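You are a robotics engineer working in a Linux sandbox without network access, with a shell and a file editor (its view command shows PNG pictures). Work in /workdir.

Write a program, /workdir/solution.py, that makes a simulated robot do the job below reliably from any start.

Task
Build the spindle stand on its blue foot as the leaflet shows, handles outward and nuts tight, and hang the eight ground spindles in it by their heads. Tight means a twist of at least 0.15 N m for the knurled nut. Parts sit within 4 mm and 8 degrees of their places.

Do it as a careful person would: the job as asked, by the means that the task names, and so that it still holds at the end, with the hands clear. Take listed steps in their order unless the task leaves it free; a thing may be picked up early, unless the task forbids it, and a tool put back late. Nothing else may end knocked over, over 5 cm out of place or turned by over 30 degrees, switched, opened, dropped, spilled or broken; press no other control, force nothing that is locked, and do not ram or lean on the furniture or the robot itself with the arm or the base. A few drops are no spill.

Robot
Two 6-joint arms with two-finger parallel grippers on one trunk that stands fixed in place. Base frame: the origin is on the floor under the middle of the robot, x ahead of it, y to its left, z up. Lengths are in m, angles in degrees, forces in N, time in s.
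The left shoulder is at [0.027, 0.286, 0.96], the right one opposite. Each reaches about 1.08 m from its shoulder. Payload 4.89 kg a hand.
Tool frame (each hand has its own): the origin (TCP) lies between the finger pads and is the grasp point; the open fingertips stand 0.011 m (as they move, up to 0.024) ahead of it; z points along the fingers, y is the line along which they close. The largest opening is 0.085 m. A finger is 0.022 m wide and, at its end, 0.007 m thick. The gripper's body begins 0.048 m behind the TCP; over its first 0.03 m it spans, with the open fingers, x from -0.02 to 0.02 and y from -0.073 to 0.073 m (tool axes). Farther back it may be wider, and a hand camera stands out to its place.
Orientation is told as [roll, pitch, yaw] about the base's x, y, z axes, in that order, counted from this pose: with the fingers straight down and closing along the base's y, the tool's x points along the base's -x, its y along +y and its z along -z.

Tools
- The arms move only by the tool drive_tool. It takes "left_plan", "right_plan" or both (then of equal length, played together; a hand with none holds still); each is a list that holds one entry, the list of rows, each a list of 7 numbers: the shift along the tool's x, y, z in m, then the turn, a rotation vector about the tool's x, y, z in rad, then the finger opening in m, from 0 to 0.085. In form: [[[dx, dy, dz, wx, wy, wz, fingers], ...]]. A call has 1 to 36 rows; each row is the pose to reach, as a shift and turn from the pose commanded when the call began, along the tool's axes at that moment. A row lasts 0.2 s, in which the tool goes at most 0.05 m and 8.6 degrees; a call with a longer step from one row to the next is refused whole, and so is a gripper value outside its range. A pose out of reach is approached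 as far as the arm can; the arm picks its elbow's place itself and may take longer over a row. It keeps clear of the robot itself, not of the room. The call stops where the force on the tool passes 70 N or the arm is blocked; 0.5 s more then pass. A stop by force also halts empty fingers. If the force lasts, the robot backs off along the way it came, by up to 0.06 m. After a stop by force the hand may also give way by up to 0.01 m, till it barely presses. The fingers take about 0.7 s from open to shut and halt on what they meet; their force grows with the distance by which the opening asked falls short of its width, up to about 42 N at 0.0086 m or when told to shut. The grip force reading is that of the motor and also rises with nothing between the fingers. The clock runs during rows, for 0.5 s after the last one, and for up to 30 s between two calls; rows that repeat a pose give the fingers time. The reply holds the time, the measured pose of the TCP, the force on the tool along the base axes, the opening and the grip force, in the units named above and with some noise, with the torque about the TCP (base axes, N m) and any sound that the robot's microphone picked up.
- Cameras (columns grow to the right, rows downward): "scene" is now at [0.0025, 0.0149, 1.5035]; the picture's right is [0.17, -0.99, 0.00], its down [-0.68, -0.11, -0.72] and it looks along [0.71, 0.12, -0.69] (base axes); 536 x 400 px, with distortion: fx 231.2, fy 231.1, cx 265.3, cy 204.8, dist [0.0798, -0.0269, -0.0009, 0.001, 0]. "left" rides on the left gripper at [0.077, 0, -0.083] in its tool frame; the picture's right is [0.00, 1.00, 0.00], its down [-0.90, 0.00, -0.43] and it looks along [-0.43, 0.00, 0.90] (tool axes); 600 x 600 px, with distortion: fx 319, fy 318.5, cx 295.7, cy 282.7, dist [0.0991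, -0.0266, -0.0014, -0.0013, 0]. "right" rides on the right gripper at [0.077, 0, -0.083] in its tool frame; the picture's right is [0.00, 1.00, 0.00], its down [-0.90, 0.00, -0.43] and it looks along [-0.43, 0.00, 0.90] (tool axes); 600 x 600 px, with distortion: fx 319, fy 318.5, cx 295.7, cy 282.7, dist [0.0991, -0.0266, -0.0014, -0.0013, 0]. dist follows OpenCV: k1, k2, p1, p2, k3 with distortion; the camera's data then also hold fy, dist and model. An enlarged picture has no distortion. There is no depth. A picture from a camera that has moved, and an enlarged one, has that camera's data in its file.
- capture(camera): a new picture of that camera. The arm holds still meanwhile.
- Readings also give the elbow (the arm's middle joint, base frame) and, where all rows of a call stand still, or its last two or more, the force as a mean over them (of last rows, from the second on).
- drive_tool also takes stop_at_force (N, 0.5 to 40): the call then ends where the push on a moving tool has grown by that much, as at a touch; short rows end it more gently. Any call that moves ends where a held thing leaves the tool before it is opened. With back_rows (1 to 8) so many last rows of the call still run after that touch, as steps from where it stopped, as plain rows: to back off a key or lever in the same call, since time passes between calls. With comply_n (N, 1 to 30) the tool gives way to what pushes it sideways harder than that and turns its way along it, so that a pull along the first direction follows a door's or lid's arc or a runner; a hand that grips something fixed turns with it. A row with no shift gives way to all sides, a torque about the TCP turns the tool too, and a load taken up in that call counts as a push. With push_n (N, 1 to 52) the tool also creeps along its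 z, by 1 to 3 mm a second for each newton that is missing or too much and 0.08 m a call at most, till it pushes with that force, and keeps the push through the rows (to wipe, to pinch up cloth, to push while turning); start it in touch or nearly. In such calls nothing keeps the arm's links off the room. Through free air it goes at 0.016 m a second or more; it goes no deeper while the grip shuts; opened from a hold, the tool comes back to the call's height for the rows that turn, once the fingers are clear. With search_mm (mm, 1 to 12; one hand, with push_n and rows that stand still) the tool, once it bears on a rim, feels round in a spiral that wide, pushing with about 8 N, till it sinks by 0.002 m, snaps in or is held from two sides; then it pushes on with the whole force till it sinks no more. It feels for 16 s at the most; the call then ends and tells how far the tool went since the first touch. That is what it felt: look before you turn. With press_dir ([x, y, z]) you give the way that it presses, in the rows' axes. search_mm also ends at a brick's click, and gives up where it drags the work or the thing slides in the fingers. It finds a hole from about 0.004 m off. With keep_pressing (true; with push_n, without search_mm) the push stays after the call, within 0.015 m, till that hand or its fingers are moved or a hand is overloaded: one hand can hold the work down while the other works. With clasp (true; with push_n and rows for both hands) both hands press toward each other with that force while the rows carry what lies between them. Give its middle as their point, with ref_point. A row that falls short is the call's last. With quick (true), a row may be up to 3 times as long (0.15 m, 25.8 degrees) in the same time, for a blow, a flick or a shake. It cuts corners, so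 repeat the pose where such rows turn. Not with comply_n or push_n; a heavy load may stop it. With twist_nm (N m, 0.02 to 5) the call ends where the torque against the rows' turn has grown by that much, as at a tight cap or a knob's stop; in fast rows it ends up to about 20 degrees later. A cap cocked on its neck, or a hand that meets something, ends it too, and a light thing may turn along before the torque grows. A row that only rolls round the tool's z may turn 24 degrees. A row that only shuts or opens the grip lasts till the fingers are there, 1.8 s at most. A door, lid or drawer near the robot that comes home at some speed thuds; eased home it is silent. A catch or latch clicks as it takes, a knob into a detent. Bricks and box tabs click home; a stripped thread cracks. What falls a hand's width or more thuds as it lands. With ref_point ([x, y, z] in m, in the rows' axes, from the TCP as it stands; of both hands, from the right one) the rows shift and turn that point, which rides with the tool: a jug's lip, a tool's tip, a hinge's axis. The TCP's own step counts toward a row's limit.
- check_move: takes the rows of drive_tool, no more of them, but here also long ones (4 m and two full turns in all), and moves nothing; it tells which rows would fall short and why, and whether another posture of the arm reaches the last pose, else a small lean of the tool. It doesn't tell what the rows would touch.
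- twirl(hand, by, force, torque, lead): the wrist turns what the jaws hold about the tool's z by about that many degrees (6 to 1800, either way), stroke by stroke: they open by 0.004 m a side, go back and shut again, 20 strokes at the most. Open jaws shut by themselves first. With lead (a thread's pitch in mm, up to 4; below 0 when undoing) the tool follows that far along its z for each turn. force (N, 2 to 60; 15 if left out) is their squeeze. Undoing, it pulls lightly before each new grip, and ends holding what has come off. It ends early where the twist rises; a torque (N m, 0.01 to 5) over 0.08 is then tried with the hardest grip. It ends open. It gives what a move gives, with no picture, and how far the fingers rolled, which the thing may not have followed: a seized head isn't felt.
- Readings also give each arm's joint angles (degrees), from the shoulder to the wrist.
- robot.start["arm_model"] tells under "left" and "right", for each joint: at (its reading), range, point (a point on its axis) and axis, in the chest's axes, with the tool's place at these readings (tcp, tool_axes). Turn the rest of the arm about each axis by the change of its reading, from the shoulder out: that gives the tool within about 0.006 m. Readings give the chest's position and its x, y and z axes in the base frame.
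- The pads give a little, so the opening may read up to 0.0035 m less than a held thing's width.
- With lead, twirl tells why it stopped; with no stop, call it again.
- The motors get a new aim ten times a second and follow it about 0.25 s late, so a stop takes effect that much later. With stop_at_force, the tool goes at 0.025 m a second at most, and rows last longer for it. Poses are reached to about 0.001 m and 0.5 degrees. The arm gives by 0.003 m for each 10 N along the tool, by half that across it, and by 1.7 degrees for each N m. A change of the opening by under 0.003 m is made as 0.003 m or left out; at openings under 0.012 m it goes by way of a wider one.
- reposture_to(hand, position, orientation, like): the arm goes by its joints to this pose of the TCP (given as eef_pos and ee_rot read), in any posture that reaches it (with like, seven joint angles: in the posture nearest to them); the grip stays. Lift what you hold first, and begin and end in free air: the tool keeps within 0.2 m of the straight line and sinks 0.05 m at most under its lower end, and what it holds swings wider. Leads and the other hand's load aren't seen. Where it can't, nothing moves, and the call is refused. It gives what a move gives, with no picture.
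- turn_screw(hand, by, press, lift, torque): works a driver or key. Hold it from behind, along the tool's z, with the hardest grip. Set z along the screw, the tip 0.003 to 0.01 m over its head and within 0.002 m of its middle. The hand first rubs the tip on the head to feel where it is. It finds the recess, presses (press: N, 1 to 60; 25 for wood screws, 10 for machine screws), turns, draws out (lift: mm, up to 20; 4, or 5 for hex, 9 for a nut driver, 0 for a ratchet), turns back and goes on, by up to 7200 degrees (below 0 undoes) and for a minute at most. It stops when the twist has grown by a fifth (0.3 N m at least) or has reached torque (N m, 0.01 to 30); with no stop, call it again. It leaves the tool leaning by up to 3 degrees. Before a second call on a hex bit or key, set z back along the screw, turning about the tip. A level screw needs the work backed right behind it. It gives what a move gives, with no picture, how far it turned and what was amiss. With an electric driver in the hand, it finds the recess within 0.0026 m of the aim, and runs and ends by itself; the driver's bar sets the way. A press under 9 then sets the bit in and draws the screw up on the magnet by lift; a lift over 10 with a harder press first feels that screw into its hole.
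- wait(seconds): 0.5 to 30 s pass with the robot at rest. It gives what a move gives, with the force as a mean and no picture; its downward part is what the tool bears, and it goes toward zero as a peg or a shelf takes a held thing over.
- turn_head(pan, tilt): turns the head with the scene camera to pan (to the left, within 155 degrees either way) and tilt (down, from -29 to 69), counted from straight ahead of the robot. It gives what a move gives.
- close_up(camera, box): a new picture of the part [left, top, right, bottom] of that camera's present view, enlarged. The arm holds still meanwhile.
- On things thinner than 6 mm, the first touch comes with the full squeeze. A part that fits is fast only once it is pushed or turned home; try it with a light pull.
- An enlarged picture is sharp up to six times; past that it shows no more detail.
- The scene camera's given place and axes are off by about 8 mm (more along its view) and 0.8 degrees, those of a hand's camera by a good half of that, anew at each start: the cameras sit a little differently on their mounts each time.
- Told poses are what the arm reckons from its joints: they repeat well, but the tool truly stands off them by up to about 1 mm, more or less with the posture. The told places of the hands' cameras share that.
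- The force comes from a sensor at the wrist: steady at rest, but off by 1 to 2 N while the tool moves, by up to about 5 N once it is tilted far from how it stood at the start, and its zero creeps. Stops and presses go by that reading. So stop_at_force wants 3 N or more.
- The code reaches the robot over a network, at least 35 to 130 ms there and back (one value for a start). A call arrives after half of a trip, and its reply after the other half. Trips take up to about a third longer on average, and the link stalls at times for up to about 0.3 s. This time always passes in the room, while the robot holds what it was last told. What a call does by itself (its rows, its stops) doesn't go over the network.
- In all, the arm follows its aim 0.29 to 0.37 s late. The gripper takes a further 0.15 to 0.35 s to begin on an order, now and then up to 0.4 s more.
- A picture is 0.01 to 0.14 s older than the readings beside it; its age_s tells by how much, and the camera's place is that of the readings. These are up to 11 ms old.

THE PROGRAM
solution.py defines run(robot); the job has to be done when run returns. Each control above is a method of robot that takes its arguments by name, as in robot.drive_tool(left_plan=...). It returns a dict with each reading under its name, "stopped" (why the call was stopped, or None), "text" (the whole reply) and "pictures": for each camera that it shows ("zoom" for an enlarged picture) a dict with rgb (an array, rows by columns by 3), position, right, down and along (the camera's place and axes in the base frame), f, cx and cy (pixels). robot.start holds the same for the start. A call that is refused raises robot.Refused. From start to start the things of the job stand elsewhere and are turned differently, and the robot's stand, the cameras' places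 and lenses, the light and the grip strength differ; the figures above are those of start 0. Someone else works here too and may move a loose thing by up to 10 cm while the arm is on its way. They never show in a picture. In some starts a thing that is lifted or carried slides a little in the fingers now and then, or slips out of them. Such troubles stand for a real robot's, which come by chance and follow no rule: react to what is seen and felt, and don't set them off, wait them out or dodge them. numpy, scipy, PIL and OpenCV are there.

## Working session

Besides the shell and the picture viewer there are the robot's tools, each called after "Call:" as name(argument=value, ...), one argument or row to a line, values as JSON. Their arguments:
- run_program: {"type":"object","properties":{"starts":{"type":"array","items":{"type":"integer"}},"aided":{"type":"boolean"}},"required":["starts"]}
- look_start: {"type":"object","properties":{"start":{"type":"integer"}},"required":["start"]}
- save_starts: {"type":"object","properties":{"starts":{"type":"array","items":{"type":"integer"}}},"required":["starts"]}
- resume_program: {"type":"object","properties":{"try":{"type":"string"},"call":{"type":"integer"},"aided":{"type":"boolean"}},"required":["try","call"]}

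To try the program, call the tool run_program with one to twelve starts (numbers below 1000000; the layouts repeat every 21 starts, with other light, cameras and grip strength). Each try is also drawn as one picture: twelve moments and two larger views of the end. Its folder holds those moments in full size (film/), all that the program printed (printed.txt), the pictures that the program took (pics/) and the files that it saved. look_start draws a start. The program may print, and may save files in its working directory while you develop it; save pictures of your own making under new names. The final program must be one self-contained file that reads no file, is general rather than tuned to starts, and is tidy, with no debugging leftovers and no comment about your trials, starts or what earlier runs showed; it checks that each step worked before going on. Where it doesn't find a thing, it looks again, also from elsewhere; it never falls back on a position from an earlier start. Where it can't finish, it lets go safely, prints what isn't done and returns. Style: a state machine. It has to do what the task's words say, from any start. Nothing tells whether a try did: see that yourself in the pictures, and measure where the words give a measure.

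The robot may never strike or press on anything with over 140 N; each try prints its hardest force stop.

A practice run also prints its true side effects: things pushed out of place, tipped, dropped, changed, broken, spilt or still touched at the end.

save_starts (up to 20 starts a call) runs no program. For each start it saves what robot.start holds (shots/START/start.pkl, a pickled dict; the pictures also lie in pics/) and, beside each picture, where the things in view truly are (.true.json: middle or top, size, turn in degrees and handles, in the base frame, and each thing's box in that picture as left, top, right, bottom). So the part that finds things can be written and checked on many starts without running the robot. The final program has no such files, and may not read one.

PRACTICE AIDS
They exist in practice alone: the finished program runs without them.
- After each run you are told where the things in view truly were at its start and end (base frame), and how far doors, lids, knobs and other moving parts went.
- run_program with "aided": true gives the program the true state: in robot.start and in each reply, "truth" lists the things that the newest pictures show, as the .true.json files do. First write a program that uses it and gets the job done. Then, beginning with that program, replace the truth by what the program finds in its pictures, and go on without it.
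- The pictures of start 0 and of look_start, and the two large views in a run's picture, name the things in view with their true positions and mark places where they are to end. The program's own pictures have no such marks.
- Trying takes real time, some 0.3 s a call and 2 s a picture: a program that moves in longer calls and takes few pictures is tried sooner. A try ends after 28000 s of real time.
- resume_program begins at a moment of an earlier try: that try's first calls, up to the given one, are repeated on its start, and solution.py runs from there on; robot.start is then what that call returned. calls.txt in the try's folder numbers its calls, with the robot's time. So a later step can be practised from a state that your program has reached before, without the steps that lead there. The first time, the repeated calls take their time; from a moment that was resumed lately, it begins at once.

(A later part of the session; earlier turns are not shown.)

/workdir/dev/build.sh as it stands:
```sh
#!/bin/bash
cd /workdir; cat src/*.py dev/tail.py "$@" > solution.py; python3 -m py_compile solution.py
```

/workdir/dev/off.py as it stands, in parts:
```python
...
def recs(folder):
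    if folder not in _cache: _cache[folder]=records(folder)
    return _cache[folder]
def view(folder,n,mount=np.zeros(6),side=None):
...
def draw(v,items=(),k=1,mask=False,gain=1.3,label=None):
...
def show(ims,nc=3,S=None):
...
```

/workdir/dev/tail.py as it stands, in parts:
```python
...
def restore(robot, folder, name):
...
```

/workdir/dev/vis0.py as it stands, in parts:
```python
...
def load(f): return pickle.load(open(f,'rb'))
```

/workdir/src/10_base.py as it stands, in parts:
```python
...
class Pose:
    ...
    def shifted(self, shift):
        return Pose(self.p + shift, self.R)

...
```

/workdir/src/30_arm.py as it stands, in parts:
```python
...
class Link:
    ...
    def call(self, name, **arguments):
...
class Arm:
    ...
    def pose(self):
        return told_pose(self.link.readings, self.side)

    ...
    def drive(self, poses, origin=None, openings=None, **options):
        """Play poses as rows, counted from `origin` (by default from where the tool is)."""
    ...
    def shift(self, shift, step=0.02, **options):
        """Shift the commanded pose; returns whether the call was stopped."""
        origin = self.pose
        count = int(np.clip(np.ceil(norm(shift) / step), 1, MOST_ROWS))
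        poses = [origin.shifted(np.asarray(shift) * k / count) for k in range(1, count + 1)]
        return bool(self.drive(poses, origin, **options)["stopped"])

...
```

Call:
run_program(
  starts=[1],
  aided=true,
)

```text
start 1: the program crashed; ended at 258 s after 140 calls; force stops 0; side effects: rack leg is still touched; picture: runs/008_start1/film.png
truly, at the start (base frame, m): stand foot middle [0.782, 0.113, 0.757], turned 154.0 degrees; hole plate middle [0.846, 0.438, 0.775], turned -86.0 degrees; lifting handle middle [0.637, 0.563, 0.754], turned -140.0 degrees; lifting handle middle [0.714, 0.402, 0.754], turned -82.0 degrees; stand leg middle [0.715, -0.09, 0.83], turned -90.0 degrees; stand leg middle [0.715, -0.15, 0.83], turned -90.0 degrees; stand leg middle [0.715, -0.21, 0.83], turned -90.0 degrees; stand leg middle [0.715, -0.27, 0.83], turned -90.0 degrees; ground spindle middle [0.835, -0.068, 0.772], turned -90.0 degrees; ground spindle middle [0.835, -0.1, 0.772], turned -90.0 degrees; ground spindle middle [0.835, -0.132, 0.772], turned -90.0 degrees; ground spindle middle [0.835, -0.164, 0.772], turned -90.0 degrees; ground spindle middle [0.835, -0.196, 0.772], turned -90.0 degrees; ground spindle middle [0.835, -0.228, 0.772], turned -90.0 degrees; ground spindle middle [0.835, -0.26, 0.772], turned -90.0 degrees; ground spindle middle [0.835, -0.292, 0.772], turned -90.0 degrees
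truly, at the end (base frame, m): stand foot middle [0.701, 0.128, 0.757], turned 92.0 degrees; stand leg middle [0.76, 0.038, 0.854], turned -88.0 degrees; stand leg middle [0.715, -0.21, 0.83], turned -90.0 degrees; stand leg middle [0.715, -0.27, 0.83], turned -90.0 degrees; ground spindle middle [0.835, -0.068, 0.772], turned -90.0 degrees; ground spindle middle [0.835, -0.1, 0.772], turned -90.0 degrees; ground spindle middle [0.835, -0.132, 0.772], turned -90.0 degrees; ground spindle middle [0.835, -0.164, 0.772], turned -90.0 degrees; ground spindle middle [0.835, -0.196, 0.772], turned -90.0 degrees; ground spindle middle [0.835, -0.228, 0.772], turned -90.0 degrees; ground spindle middle [0.835, -0.26, 0.772], turned -90.0 degrees; ground spindle middle [0.835, -0.292, 0.772], turned -90.0 degrees; knurled nut middle [0.574, -0.11, 0.748], turned 20.0 degrees; knurled nut middle [0.662, -0.156, 0.758], turned -131.0 degrees; knurled nut middle [0.645, -0.21, 0.758], turned -90.0 degrees; knurled nut middle [0.682, -0.256, 0.758], turned -108.0 degrees
 69
#71 legs [ 0.7144 -0.1803  0.7493] -0.3862 [(array([ 0.7195, -0.0902,  0.7493]), np.float64(0.83)), (array([ 0.7159, -0.1502,  0.7493]), np.float64(0.91)), (array([ 0.7162, -0.2102,  0.7493]), np.float64(0.85)), (array([ 0.7164, -0.2707,  0.7493]), np.float64(0.87))]
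#71 [([0.715, -0.09, 0.83], -90.0, 0), ([0.715, -0.15, 0.83], -90.0, 0), ([0.715, -0.21, 0.83], -90.0, 0), ([0.715, -0.27, 0.83], -90.0, 0)]
#75 leg [ 0.7154 -0.0905  0.7492] -0.145 0.9074
#82 hover [0.7483 0.2244 0.7733] 1.0 leg moved [0.4954 0.4864 1.3237] 0.2689 1.0
#86 aim [0.1859 0.2544 3.103 ]
#87 down False [-0.0141  0.2544 -8.097 ] [-1.3  0.4 -2. ]
#88 home [  0.2785   0.3592 -29.2652] [-2.2  0.8  5.1]
#91 seated [ -0.0279   0.1726 -29.7813] 0.0343 0.8333
#95 leg [ 0.7108 -0.1508  0.7495] -0.982 0.7778
#102 hover [0.7567 0.0346 0.7733] 1.0 leg moved [ 0.1123  0.1997 -0.2856] 0.1551 0.5652
#106 aim [-0.2249 -0.7022  3.6627]
#107 down True [-0.2249 -0.6022 -0.0373] [-0.9  0.8 -1.5]
#108 touch [0.7569 0.0346 0.7733] [-0.3484 -0.7413  0.0001] 0.7969 0.7941
#113 aim [-0.0484  0.3587  3.2001]
#114 down True [0.2516 0.1587 0.1001] [-0.9  0.6 -1.5]
#115 touch [0.7571 0.0347 0.7733] [-0.3432  0.1431 -0.0007] 0.8125 0.7941
#120 aim [-0.4753  0.6376  3.6901]
#121 down True [-0.1432  0.4431 -0.3007] [-1.   0.9 -1.4]
#122 touch [0.7571 0.0347 0.7733] [-0.3491  0.149  -0.0003] 0.7656 1.0
   [123 drive_tool] the left tool went since the first touch: [-0.0015, 0.0007, -0.0001]
#128 aim [-0.2394  0.6345  3.2747]
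#129 down True [-0.0394  0.7345 -0.2253] [-0.9  0.5 -0.6]
#130 touch [0.7576 0.0345 0.7733] [-0.4499  0.7628 -0.0014] 0.7656 0.7647
   [131 drive_tool] the left tool went since the first touch: [-0.0016, 0.0013, 0.0]
#136 aim [-0.2791  0.7037  3.4169]
#137 down True [-0.0791  0.6037  0.1169] [-1.3  1.  -1.2]
#138 touch [0.757  0.0348 0.7733] [-0.4464  0.1038  0.0002] 0.8125 0.7941
   [139 drive_tool] the left tool went since the first touch: [-0.0014, 0.0004, -0.0001]
Traceback (most recent call last):
  File "solution.py", line 1270, in run
    held=fetch_leg(b); seat_leg(b,held,c)
                       ~~~~~~~~^^^^^^^^^^
  File "solution.py", line 1173, in seat_leg
    raise Setback("the leg would not enter its socket")
<run_path>.Setback: the leg would not enter its socket
```

```bash
cd /workdir && head -c 2500 runs/008_start1/printed.txt; python3 - <<'EOF'
exec(open('/workdir/dev/off.py').read())
f='008_start1'
n,d,arms=pickle.load(open(f'/workdir/runs/{f}/state_foot.pkl','rb')); M=arms[0][0]
ims=[draw(view(f,n,M),gain=1.3,label=n) for n in (102,108,115,122,130,138)]
show(ims,3,500)
for k,name,kw,r in recs(f):
    if 102<k<124 and name=='drive_tool': print(k,r['left_eef_pos'],r['left_ee_rot'],r['left_force'],len(kw['left_plan'][0]),np.round(np.array(kw['left_plan'][0][-1][:3])*1e3,2),r['stopped'])
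EOF
```

```text
#3 foot [0.7847 0.1112 0.774 ] -26.3211
#15 calibrated left 6 [-0.503   0.0757  1.1616] [ 0.3859  0.2    -0.0598] [0.7834 0.1127 0.7733] -26.1413 0.0003
#19 rack [ 0.6994 -0.1833  0.7493] 0.0 0.6297
#20 place [0.6994 0.1247 0.7733] [0.6994 0.1247 0.7733] -90.0
#32 foot [0.7416 0.1545 0.7733] -60.9349 [([0.74, 0.155, 0.757], 119.0, 0)]
#43 foot [0.6875 0.1322 0.7733] -79.6263 [([0.686, 0.133, 0.757], 100.0, 0)]
#53 foot [0.7025 0.1274 0.7733] -87.6355 [([0.701, 0.128, 0.757], 92.0, 0)]
#68 calibrated right 6 [0.5426 4.6871 8.9624] [-0.5832  0.0414 -0.4577] [0.7011 0.128  0.7728] -87.5244 0.0004
SAVED foot 69
#71 legs [ 0.7144 -0.1803  0.7493] -0.3862 [(array([ 0.7195, -0.0902,  0.7493]), np.float64(0.83)), (array([ 0.7159, -0.1502,  0.7493]), np.float64(0.91)), (array([ 0.7162, -0.2102,  0.7493]), np.float64(0.85)), (array([ 0.7164, -0.2707,  0.7493]), np.float64(0.87))]
#71 [([0.715, -0.09, 0.83], -90.0, 0), ([0.715, -0.15, 0.83], -90.0, 0), ([0.715, -0.21, 0.83], -90.0, 0), ([0.715, -0.27, 0.83], -90.0, 0)]
#75 leg [ 0.7154 -0.0905  0.7492] -0.145 0.9074
#82 hover [0.7483 0.2244 0.7733] 1.0 leg moved [0.4954 0.4864 1.3237] 0.2689 1.0
#86 aim [0.1859 0.2544 3.103 ]
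#87 down False [-0.0141  0.2544 -8.097 ] [-1.3  0.4 -2. ]
#88 home [  0.2785   0.3592 -29.2652] [-2.2  0.8  5.1]
#91 seated [ -0.0279   0.1726 -29.7813] 0.0343 0.8333
#95 leg [ 0.7108 -0.1508  0.7495] -0.982 0.7778
#102 hover [0.7567 0.0346 0.7733] 1.0 leg moved [ 0.1123  0.1997 -0.2856] 0.1551 0.5652
#106 aim [-0.2249 -0.7022  3.6627]
#107 down True [-0.2249 -0.6022 -0.0373] [-0.9  0.8 -1.5]
#108 touch [0.7569 0.0346 0.7733] [-0.3484 -0.7413  0.0001] 0.7969 0.7941
#113 aim [-0.0484  0.3587  3.2001]
#114 down True [0.2516 0.1587 0.1001] [-0.9  0.6 -1.5]
#115 touch [0.7571 0.0347 0.7733] [-0.3432  0.1431 -0.0007] 0.8125 0.7941
#120 aim [-0.4753  0.6376  3.6901]
#121 down True [-0.1432  0.4431 -0.3007] [-1.   0.9 -1.4]
#122 touch [0.7571 0.0347 0.7733] [-0.3491  0.149  -0.0003] 0.7656 1.0
   [123 drive_tool] the left tool went since the first touch: [-0.0015, 0.0007, -0.0001]
#128 aim [-0.2394  0.6345  3.2747]
#129 down True [-0.0394  0.7345 -0.2253] [-0.9  0.5 -0.6]
#130 touch [0.7576 0.0345 0.7733] [-0.4499  0.7628 -0.0014] 0.7656 0.7647
   [131 drive_tool] the left tool went since the first touch: [-0.0016, 0.0013, 0.0]
#136 aim [-0.2791  0.7037  3.4169]
#137 down True [-0.0791  0.6037  0.1169] [-1.3  1.  -1.2]
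#138 touch [0.757  0.0348 0.7733] [-0.4464  0.1038  0.0002] 0.8125 0.7941
   [139 dr103 [0.7516, 0.0342, 0.852] [-0.1, -40.3, 2.4] [-1.4, 0.6, -1.9] 1 [11.    0.48 12.9 ] None
104 [0.7504, 0.035, 0.8518] [-0.1, -40.3, 2.4] [-1.2, 1.0, -1.8] 1 [ 0.4   0.43 -0.39] None
105 [0.7514, 0.0352, 0.8515] [-0.1, -40.2, 2.4] [-0.9, 0.3, -2.4] 1 [-0.62 -0.42  0.21] None
106 [0.7508, 0.0339, 0.8527] [-0.1, -40.3, 2.4] [-0.7, 1.0, -2.5] 1 [-0.15 -0.58 -0.59] None
107 [0.7508, 0.034, 0.849] [-0.1, -40.3, 2.4] [-0.9, 0.8, -1.5] 3 [7.11 0.01 8.39] stopped in row 3 (left hand): the force on the tool changed by as much as was asked; the commanded pose now lies on the row's line, as far along as the tool got
109 [0.7511, 0.034, 0.8529] [-0.1, -40.2, 2.4] [-1.3, 0.6, -2.8] 1 [-2.59 -0.01 -3.05] None
110 [0.7508, 0.0349, 0.8528] [-0.1, -40.3, 2.4] [-1.0, 0.5, -2.9] 1 [0.41 0.74 0.82] None
111 [0.7509, 0.0349, 0.8515] [-0.1, -40.3, 2.4] [-0.7, 0.6, -2.7] 1 [ 0.26 -0.17  0.83] None
112 [0.7523, 0.0343, 0.8511] [-0.1, -40.2, 2.4] [-1.1, 0.7, -2.7] 1 [-0.51 -0.17 -0.22] None
113 [0.7511, 0.0351, 0.8522] [-0.1, -40.3, 2.4] [-1.1, 0.7, -2.5] 1 [ 0.18  0.49 -1.34] None
114 [0.7514, 0.0349, 0.8491] [-0.1, -40.3, 2.4] [-0.9, 0.6, -1.5] 3 [7.11 0.01 8.39] stopped in row 3 (left hand): the force on the tool changed by as much as was asked; the commanded pose now lies on the row's line, as far along as the tool got
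116 [0.7501, 0.035, 0.8529] [-0.1, -40.2, 2.4] [-1.0, 0.8, -2.5] 1 [-2.59 -0.01 -3.05] None
117 [0.7524, 0.0344, 0.8522] [-0.1, -40.2, 2.4] [-1.0, 0.7, -2.3] 1 [-0.84 -0.31  1.74] None
118 [0.7524, 0.0344, 0.852] [-0.1, -40.3, 2.4] [-0.9, 0.6, -2.6] 1 [ 0.45  0.38 -0.26] None
119 [0.7515, 0.0352, 0.8519] [-0.1, -40.3, 2.4] [-1.5, 0.6, -2.6] 1 [ 0.42  0.38 -0.49] None
120 [0.7514, 0.0354, 0.8528] [-0.1, -40.2, 2.4] [-1.2, 0.5, -2.2] 1 [-0.3  -0.45 -0.01] None
121 [0.7516, 0.0352, 0.8488] [-0.1, -40.3, 2.4] [-1.0, 0.9, -1.4] 3 [7.1  0.01 8.4 ] stopped in row 3 (left hand): the force on the tool changed by as much as was asked; the commanded pose now lies on the row's line, as far along as the tool got
123 [0.75, 0.036, 0.8488] [-0.7, -40.4, 1.9] [-2.7, -1.8, 7.5] 2 [0. 0. 0.] None
```

View /workdir/pics/m.png

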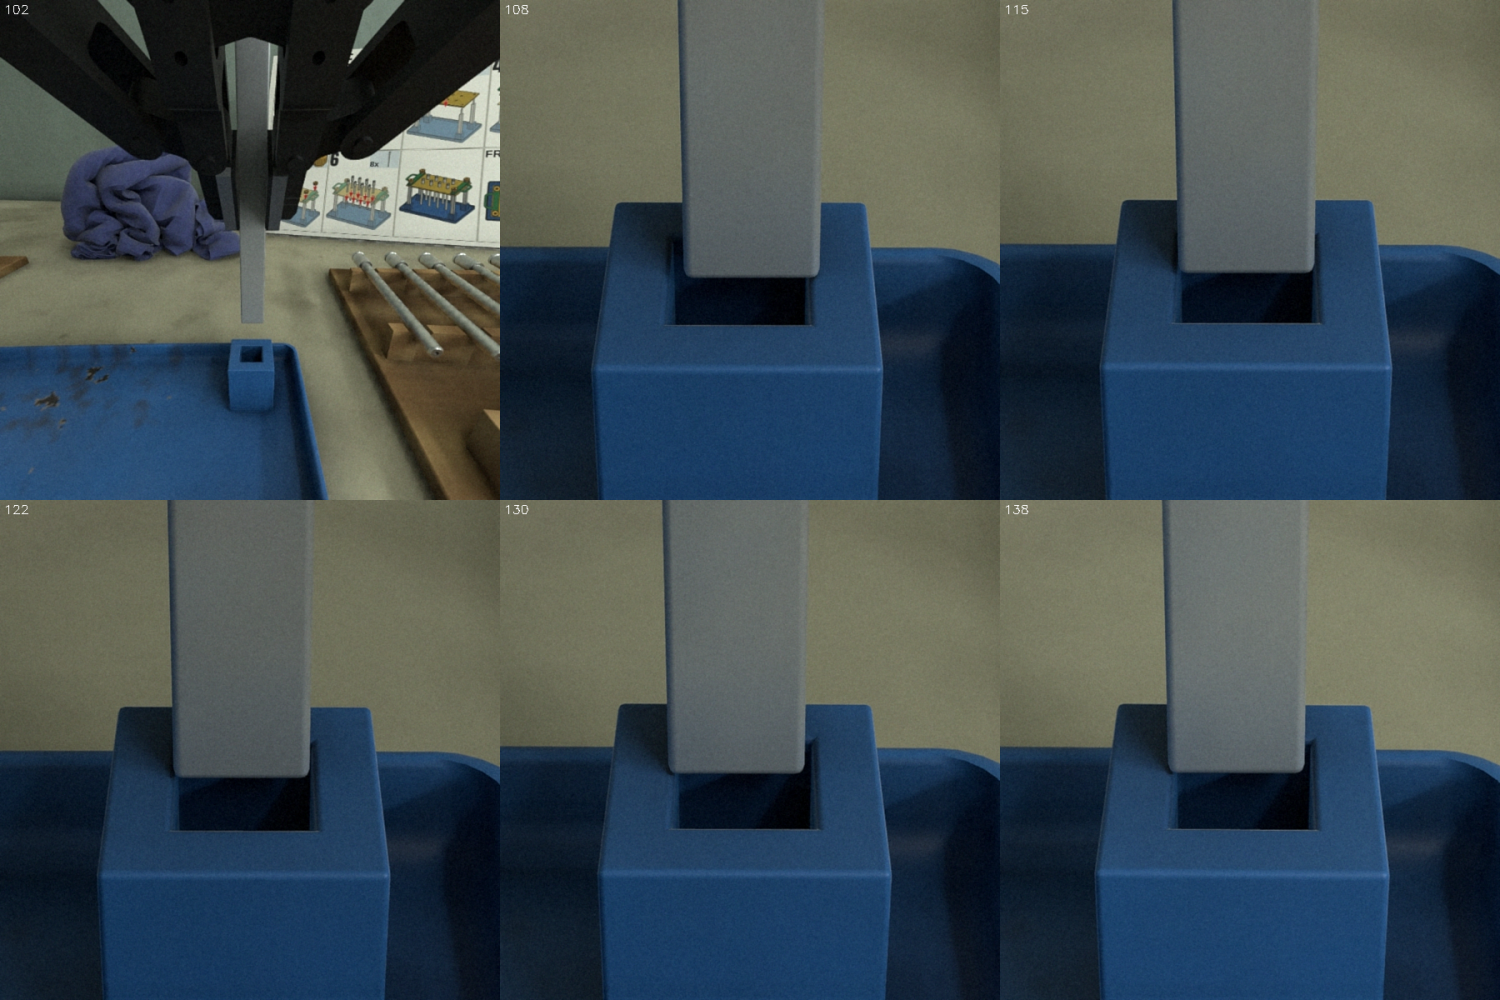

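```bash
cd /workdir && python3 - <<'EOF'
exec(open('/workdir/dev/off.py').read())
f='008_start1'
for k,name,kw,r in recs(f):
    if 20<k<53 and name=='drive_tool': print(k,r['left_eef_pos'],r['left_ee_rot'],r['left_force'],r['left_wrist_torque'],r['left_width'],r['left_gripper_force'],len(kw['left_plan'][0]),r['stopped'])
EOF
```

```text
21 [0.6758, 0.109, 0.8121] [-0.2, -0.3, -26.1] [0.3, -0.1, 0.3] [0.03, 0.04, 0.02] 0.0505 0.0 8 None
23 [0.677, 0.1093, 0.812] [-0.2, -0.3, -26.1] [0.1, 0.1, -0.1] [-0.02, 0.02, 0.01] 0.0505 0.0 1 None
24 [0.6759, 0.1101, 0.813] [-0.2, -0.3, -26.1] [0.5, 0.2, -0.1] [-0.02, 0.05, 0.02] 0.0505 0.1 1 None
25 [0.6762, 0.1092, 0.8122] [-0.2, -0.3, -26.1] [-0.2, 0.7, 0.2] [-0.08, -0.03, 0.0] 0.0505 0.1 1 None
26 [0.6761, 0.11, 0.7771] [-0.2, -0.3, -26.1] [0.1, -0.3, 0.3] [0.06, 0.0, 0.0] 0.0505 0.0 2 None
27 [0.6759, 0.11, 0.7772] [-0.2, -0.3, -26.1] [0.7, 0.7, 1.8] [0.12, 0.29, 0.01] 0.024 28.1 1 None
28 [0.6503, 0.2207, 0.7754] [-0.4, -0.1, -89.3] [-1.4, 2.6, -0.5] [0.1, -0.33, 0.39] 0.032 28.0 26 None
29 [0.6494, 0.2194, 0.7775] [-0.4, -0.1, -89.8] [0.4, -0.2, 0.1] [0.03, 0.07, 0.0] 0.0505 0.1 1 None
30 [0.6501, 0.2203, 0.8374] [-0.3, -0.1, -89.8] [0.2, -0.1, -0.6] [0.04, 0.03, 0.0] 0.0505 0.2 3 None
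31 [0.7201, 0.1167, 0.9524] [-0.2, -0.1, -24.5] [0.0, 0.0, 0.3] [0.0, 0.02, 0.01] 0.0853 0.1 16 None
33 [0.7436, 0.0476, 0.812] [0.3, 0.1, 28.8] [0.1, -0.3, 0.2] [0.06, 0.04, 0.0] 0.0505 0.0 14 None
35 [0.7435, 0.0477, 0.8119] [0.2, 0.1, 28.8] [0.2, -0.2, 0.2] [0.04, 0.05, 0.0] 0.0505 0.1 1 None
36 [0.7439, 0.0467, 0.8122] [0.3, 0.1, 28.8] [0.4, 0.3, 0.4] [-0.03, 0.07, -0.01] 0.0505 0.1 1 None
37 [0.7439, 0.0466, 0.7783] [0.3, 0.1, 28.8] [0.2, 0.0, 0.8] [0.02, 0.02, -0.01] 0.0505 0.0 2 None
38 [0.7436, 0.0472, 0.7784] [0.3, 0.1, 29.0] [-1.5, 0.6, 0.5] [0.29, 0.11, 0.18] 0.024 27.7 1 None
39 [0.6491, 0.0299, 0.7762] [0.3, 0.2, 0.8] [-2.0, -1.2, 0.0] [0.04, 0.15, 0.62] 0.0267 27.6 19 None
40 [0.65, 0.03, 0.7775] [0.2, 0.1, -0.2] [0.6, -0.1, 0.8] [0.04, 0.03, 0.02] 0.0505 0.0 1 None
41 [0.6489, 0.0302, 0.8376] [0.2, 0.1, -0.1] [0.9, -0.1, -0.2] [0.05, 0.14, -0.01] 0.0505 0.1 3 None
42 [0.7169, 0.1162, 0.953] [-0.1, -0.1, -24.9] [0.4, 0.1, 0.5] [0.01, 0.05, 0.01] 0.0853 0.0 11 None
44 [0.622, 0.2168, 0.8117] [0.1, -0.1, 10.2] [0.3, -0.6, -0.1] [0.1, 0.04, 0.02] 0.0505 0.0 12 None
46 [0.6207, 0.2168, 0.812] [0.1, -0.2, 10.1] [0.2, -0.3, -0.1] [0.06, 0.03, 0.01] 0.0505 0.0 1 None
47 [0.6206, 0.2167, 0.7776] [0.1, -0.2, 10.1] [0.2, -0.4, 0.1] [0.08, 0.04, 0.02] 0.0505 0.1 2 None
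48 [0.6206, 0.217, 0.7779] [0.2, -0.2, 10.4] [-0.6, 2.4, 1.1] [0.4, 0.06, 0.14] 0.024 28.3 1 None
49 [0.6494, 0.2207, 0.7766] [0.5, -0.1, 0.9] [-1.4, 4.0, -0.2] [-0.01, 0.06, 0.41] 0.0245 27.7 16 None
50 [0.6491, 0.2192, 0.7777] [0.0, -0.2, -0.1] [0.4, 0.0, -0.3] [0.03, 0.06, 0.0] 0.0505 0.1 1 None
51 [0.649, 0.2193, 0.8376] [0.0, -0.2, -0.1] [0.4, -0.2, -0.4] [0.04, 0.08, -0.02] 0.0505 0.1 3 None
52 [0.7213, 0.117, 0.9526] [0.1, 0.3, -24.6] [0.6, 0.1, 0.6] [0.01, 0.09, 0.02] 0.0853 0.0 11 None
```

```bash
cd /workdir && cat > dev/e4.py <<'EOF'
def run(robot):
    b=restore(robot,'008_start1','foot'); L=b.left; L.opening=0
    L.shift(0.01*Z); p0=L.pose.p; c=np.zeros(3)
    def go(d,rows=1,rest=0,**o):
        nonlocal c
        d=np.array(d)*1e-3; c=c+d; P=L.pose
        L.drive([P.shifted(d*(k+1)/rows) for k in range(rows)]+[P.shifted(d)]*rest,P,**o)
        print(np.round(d*1e3,1),rows,rest,o,'err',np.round((L.pose.p-p0-c)*1e3,1),'t',b.link.readings['clock'])
    for k in range(3): go([0,0,0])
    for k in range(2): b.link.call('wait',seconds=1); print('wait',np.round((L.pose.p-p0-c)*1e3,1))
    for k in range(5): go([0.3,0,0])
    for k in range(5): go([-0.3,0,0])
    for k in range(5): go([0.3,0,0],stop_at_force=10)
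    for k in range(5): go([-0.3,0,0],stop_at_force=10)
    for k in range(4): go([0,0.3,0],stop_at_force=10)
    for k in range(4): go([0,-0.3,0],stop_at_force=10)
    for k in range(3): go([0,0,4]); go([0,0,-4])
    for k in range(3): go([0,0,4],stop_at_force=10); go([0,0,-4],stop_at_force=10)
    for k in range(3): go([0,0,4],2,3); go([0,0,-4],2,3)
    for k in range(2): go([0,0,4],4,comply_n=20); go([0,0,-4],4,comply_n=20)
EOF
dev/build.sh dev/e4.py
```

```text
(no output)
```

Call:
resume_program(
  try="008_start1",
  call=106,
)

```text
start 1: the program ran to its end; ended at 238 s after 56 calls; force stops 0; side effects: rack leg is still touched; picture: runs/009_start1/film.png
truly, at the start (base frame, m): stand foot middle [0.782, 0.113, 0.757], turned 154.0 degrees; hole plate middle [0.846, 0.438, 0.775], turned -86.0 degrees; lifting handle middle [0.637, 0.563, 0.754], turned -140.0 degrees; lifting handle middle [0.714, 0.402, 0.754], turned -82.0 degrees; stand leg middle [0.715, -0.09, 0.83], turned -90.0 degrees; stand leg middle [0.715, -0.15, 0.83], turned -90.0 degrees; stand leg middle [0.715, -0.21, 0.83], turned -90.0 degrees; stand leg middle [0.715, -0.27, 0.83], turned -90.0 degrees; ground spindle middle [0.835, -0.068, 0.772], turned -90.0 degrees; ground spindle middle [0.835, -0.1, 0.772], turned -90.0 degrees; ground spindle middle [0.835, -0.132, 0.772], turned -90.0 degrees; ground spindle middle [0.835, -0.164, 0.772], turned -90.0 degrees; ground spindle middle [0.835, -0.196, 0.772], turned -90.0 degrees; ground spindle middle [0.835, -0.228, 0.772], turned -90.0 degrees; ground spindle middle [0.835, -0.26, 0.772], turned -90.0 degrees; ground spindle middle [0.835, -0.292, 0.772], turned -90.0 degrees
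truly, at the end (base frame, m): stand foot middle [0.701, 0.128, 0.757], turned 92.0 degrees; hole plate middle [0.848, 0.442, 0.775], turned -86.0 degrees; lifting handle middle [0.64, 0.57, 0.754], turned -137.0 degrees; lifting handle middle [0.716, 0.406, 0.754], turned -82.0 degrees; stand leg middle [0.747, 0.225, 0.824], turned -88.0 degrees; stand leg middle [0.761, 0.035, 0.867], turned -88.0 degrees; stand leg middle [0.715, -0.21, 0.83], turned -90.0 degrees; stand leg middle [0.715, -0.27, 0.83], turned -90.0 degrees; ground spindle middle [0.835, -0.068, 0.772], turned -90.0 degrees; ground spindle middle [0.835, -0.1, 0.772], turned -90.0 degrees; ground spindle middle [0.835, -0.132, 0.772], turned -90.0 degrees; ground spindle middle [0.835, -0.164, 0.772], turned -90.0 degrees; ground spindle middle [0.835, -0.196, 0.772], turned -90.0 degrees; ground spindle middle [0.835, -0.228, 0.772], turned -90.0 degrees; ground spindle middle [0.835, -0.26, 0.772], turned -90.0 degrees; ground spindle middle [0.835, -0.292, 0.772], turned -90.0 degrees
0.   0. ] 1 0 {} err [0.7 0.2 0.6] t 196.9
[-0.3  0.   0. ] 1 0 {} err [0.4 0.  0.6] t 197.7
[0.3 0.  0. ] 1 0 {'stop_at_force': 10} err [0.1 0.  0.6] t 198.5
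[0.3 0.  0. ] 1 0 {'stop_at_force': 10} err [0.5 0.4 0.5] t 199.3
[0.3 0.  0. ] 1 0 {'stop_at_force': 10} err [0.2 0.4 0.4] t 200.2
[0.3 0.  0. ] 1 0 {'stop_at_force': 10} err [-0.1  0.4  0.5] t 201.0
[0.3 0.  0. ] 1 0 {'stop_at_force': 10} err [-0.4  0.4  0.5] t 201.8
[-0.3  0.   0. ] 1 0 {'stop_at_force': 10} err [-0.1  0.4  0.5] t 202.6
[-0.3  0.   0. ] 1 0 {'stop_at_force': 10} err [0.2 0.4 0.5] t 203.5
[-0.3  0.   0. ] 1 0 {'stop_at_force': 10} err [0.5 0.4 0.5] t 204.3
[-0.3  0.   0. ] 1 0 {'stop_at_force': 10} err [0.8 0.4 0.5] t 205.1
[-0.3  0.   0. ] 1 0 {'stop_at_force': 10} err [0.1 0.2 0.1] t 205.9
[0.  0.3 0. ] 1 0 {'stop_at_force': 10} err [ 0.1 -0.1  0.1] t 206.8
[0.  0.3 0. ] 1 0 {'stop_at_force': 10} err [ 0.1 -0.4  0.1] t 207.6
[0.  0.3 0. ] 1 0 {'stop_at_force': 10} err [0.2 0.5 0.7] t 208.4
[0.  0.3 0. ] 1 0 {'stop_at_force': 10} err [0.2 0.1 0.6] t 209.2
[ 0.  -0.3  0. ] 1 0 {'stop_at_force': 10} err [0.2 0.5 0.7] t 210.0
[ 0.  -0.3  0. ] 1 0 {'stop_at_force': 10} err [0.1 0.7 0.7] t 210.8
[ 0.  -0.3  0. ] 1 0 {'stop_at_force': 10} err [ 0.5 -0.2  0.7] t 211.7
[ 0.  -0.3  0. ] 1 0 {'stop_at_force': 10} err [0.5 0.1 0.6] t 212.5
[0. 0. 4.] 1 0 {} err [0.7 0.2 0.4] t 213.3
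[ 0.  0. -4.] 1 0 {} err [0.5 0.3 1.1] t 214.2
[0. 0. 4.] 1 0 {} err [0.6 0.3 0.5] t 215.0
[ 0.  0. -4.] 1 0 {} err [0.7 0.4 0.5] t 215.8
[0. 0. 4.] 1 0 {} err [0.7 0.2 0.4] t 216.6
[ 0.  0. -4.] 1 0 {} err [0.7 0.3 1. ] t 217.4
[0. 0. 4.] 1 0 {'stop_at_force': 10} err [0.8 0.2 0.8] t 218.3
[ 0.  0. -4.] 1 0 {'stop_at_force': 10} err [0.5 0.4 0.3] t 219.1
[0. 0. 4.] 1 0 {'stop_at_force': 10} err [0.7 0.5 0.2] t 219.9
[ 0.  0. -4.] 1 0 {'stop_at_force': 10} err [0.1 0.4 0.9] t 220.8
[0. 0. 4.] 1 0 {'stop_at_force': 10} err [0.1 0.5 0.6] t 221.6
[ 0.  0. -4.] 1 0 {'stop_at_force': 10} err [0.1 0.5 0.3] t 222.4
[0. 0. 4.] 2 3 {} err [-0.   0.5  0.3] t 224.0
[ 0.  0. -4.] 2 3 {} err [0.3 0.4 0.9] t 225.6
[0. 0. 4.] 2 3 {} err [0.3 0.6 0.5] t 227.2
[ 0.  0. -4.] 2 3 {} err [0.4 0.4 1.2] t 228.9
[0. 0. 4.] 2 3 {} err [0.6 0.6 0.1] t 230.5
[ 0.  0. -4.] 2 3 {} err [0.5 0.6 0.7] t 232.1
[0. 0. 4.] 4 0 {'comply_n': 20} err [0.6 0.6 0.7] t 233.5
[ 0.  0. -4.] 4 0 {'comply_n': 20} err [0.5 0.5 1.3] t 235.0
[0. 0. 4.] 4 0 {'comply_n': 20} err [0.2 0.7 0.2] t 236.4
[ 0.  0. -4.] 4 0 {'comply_n': 20} err [0.3 0.7 0. ] t 237.8
```

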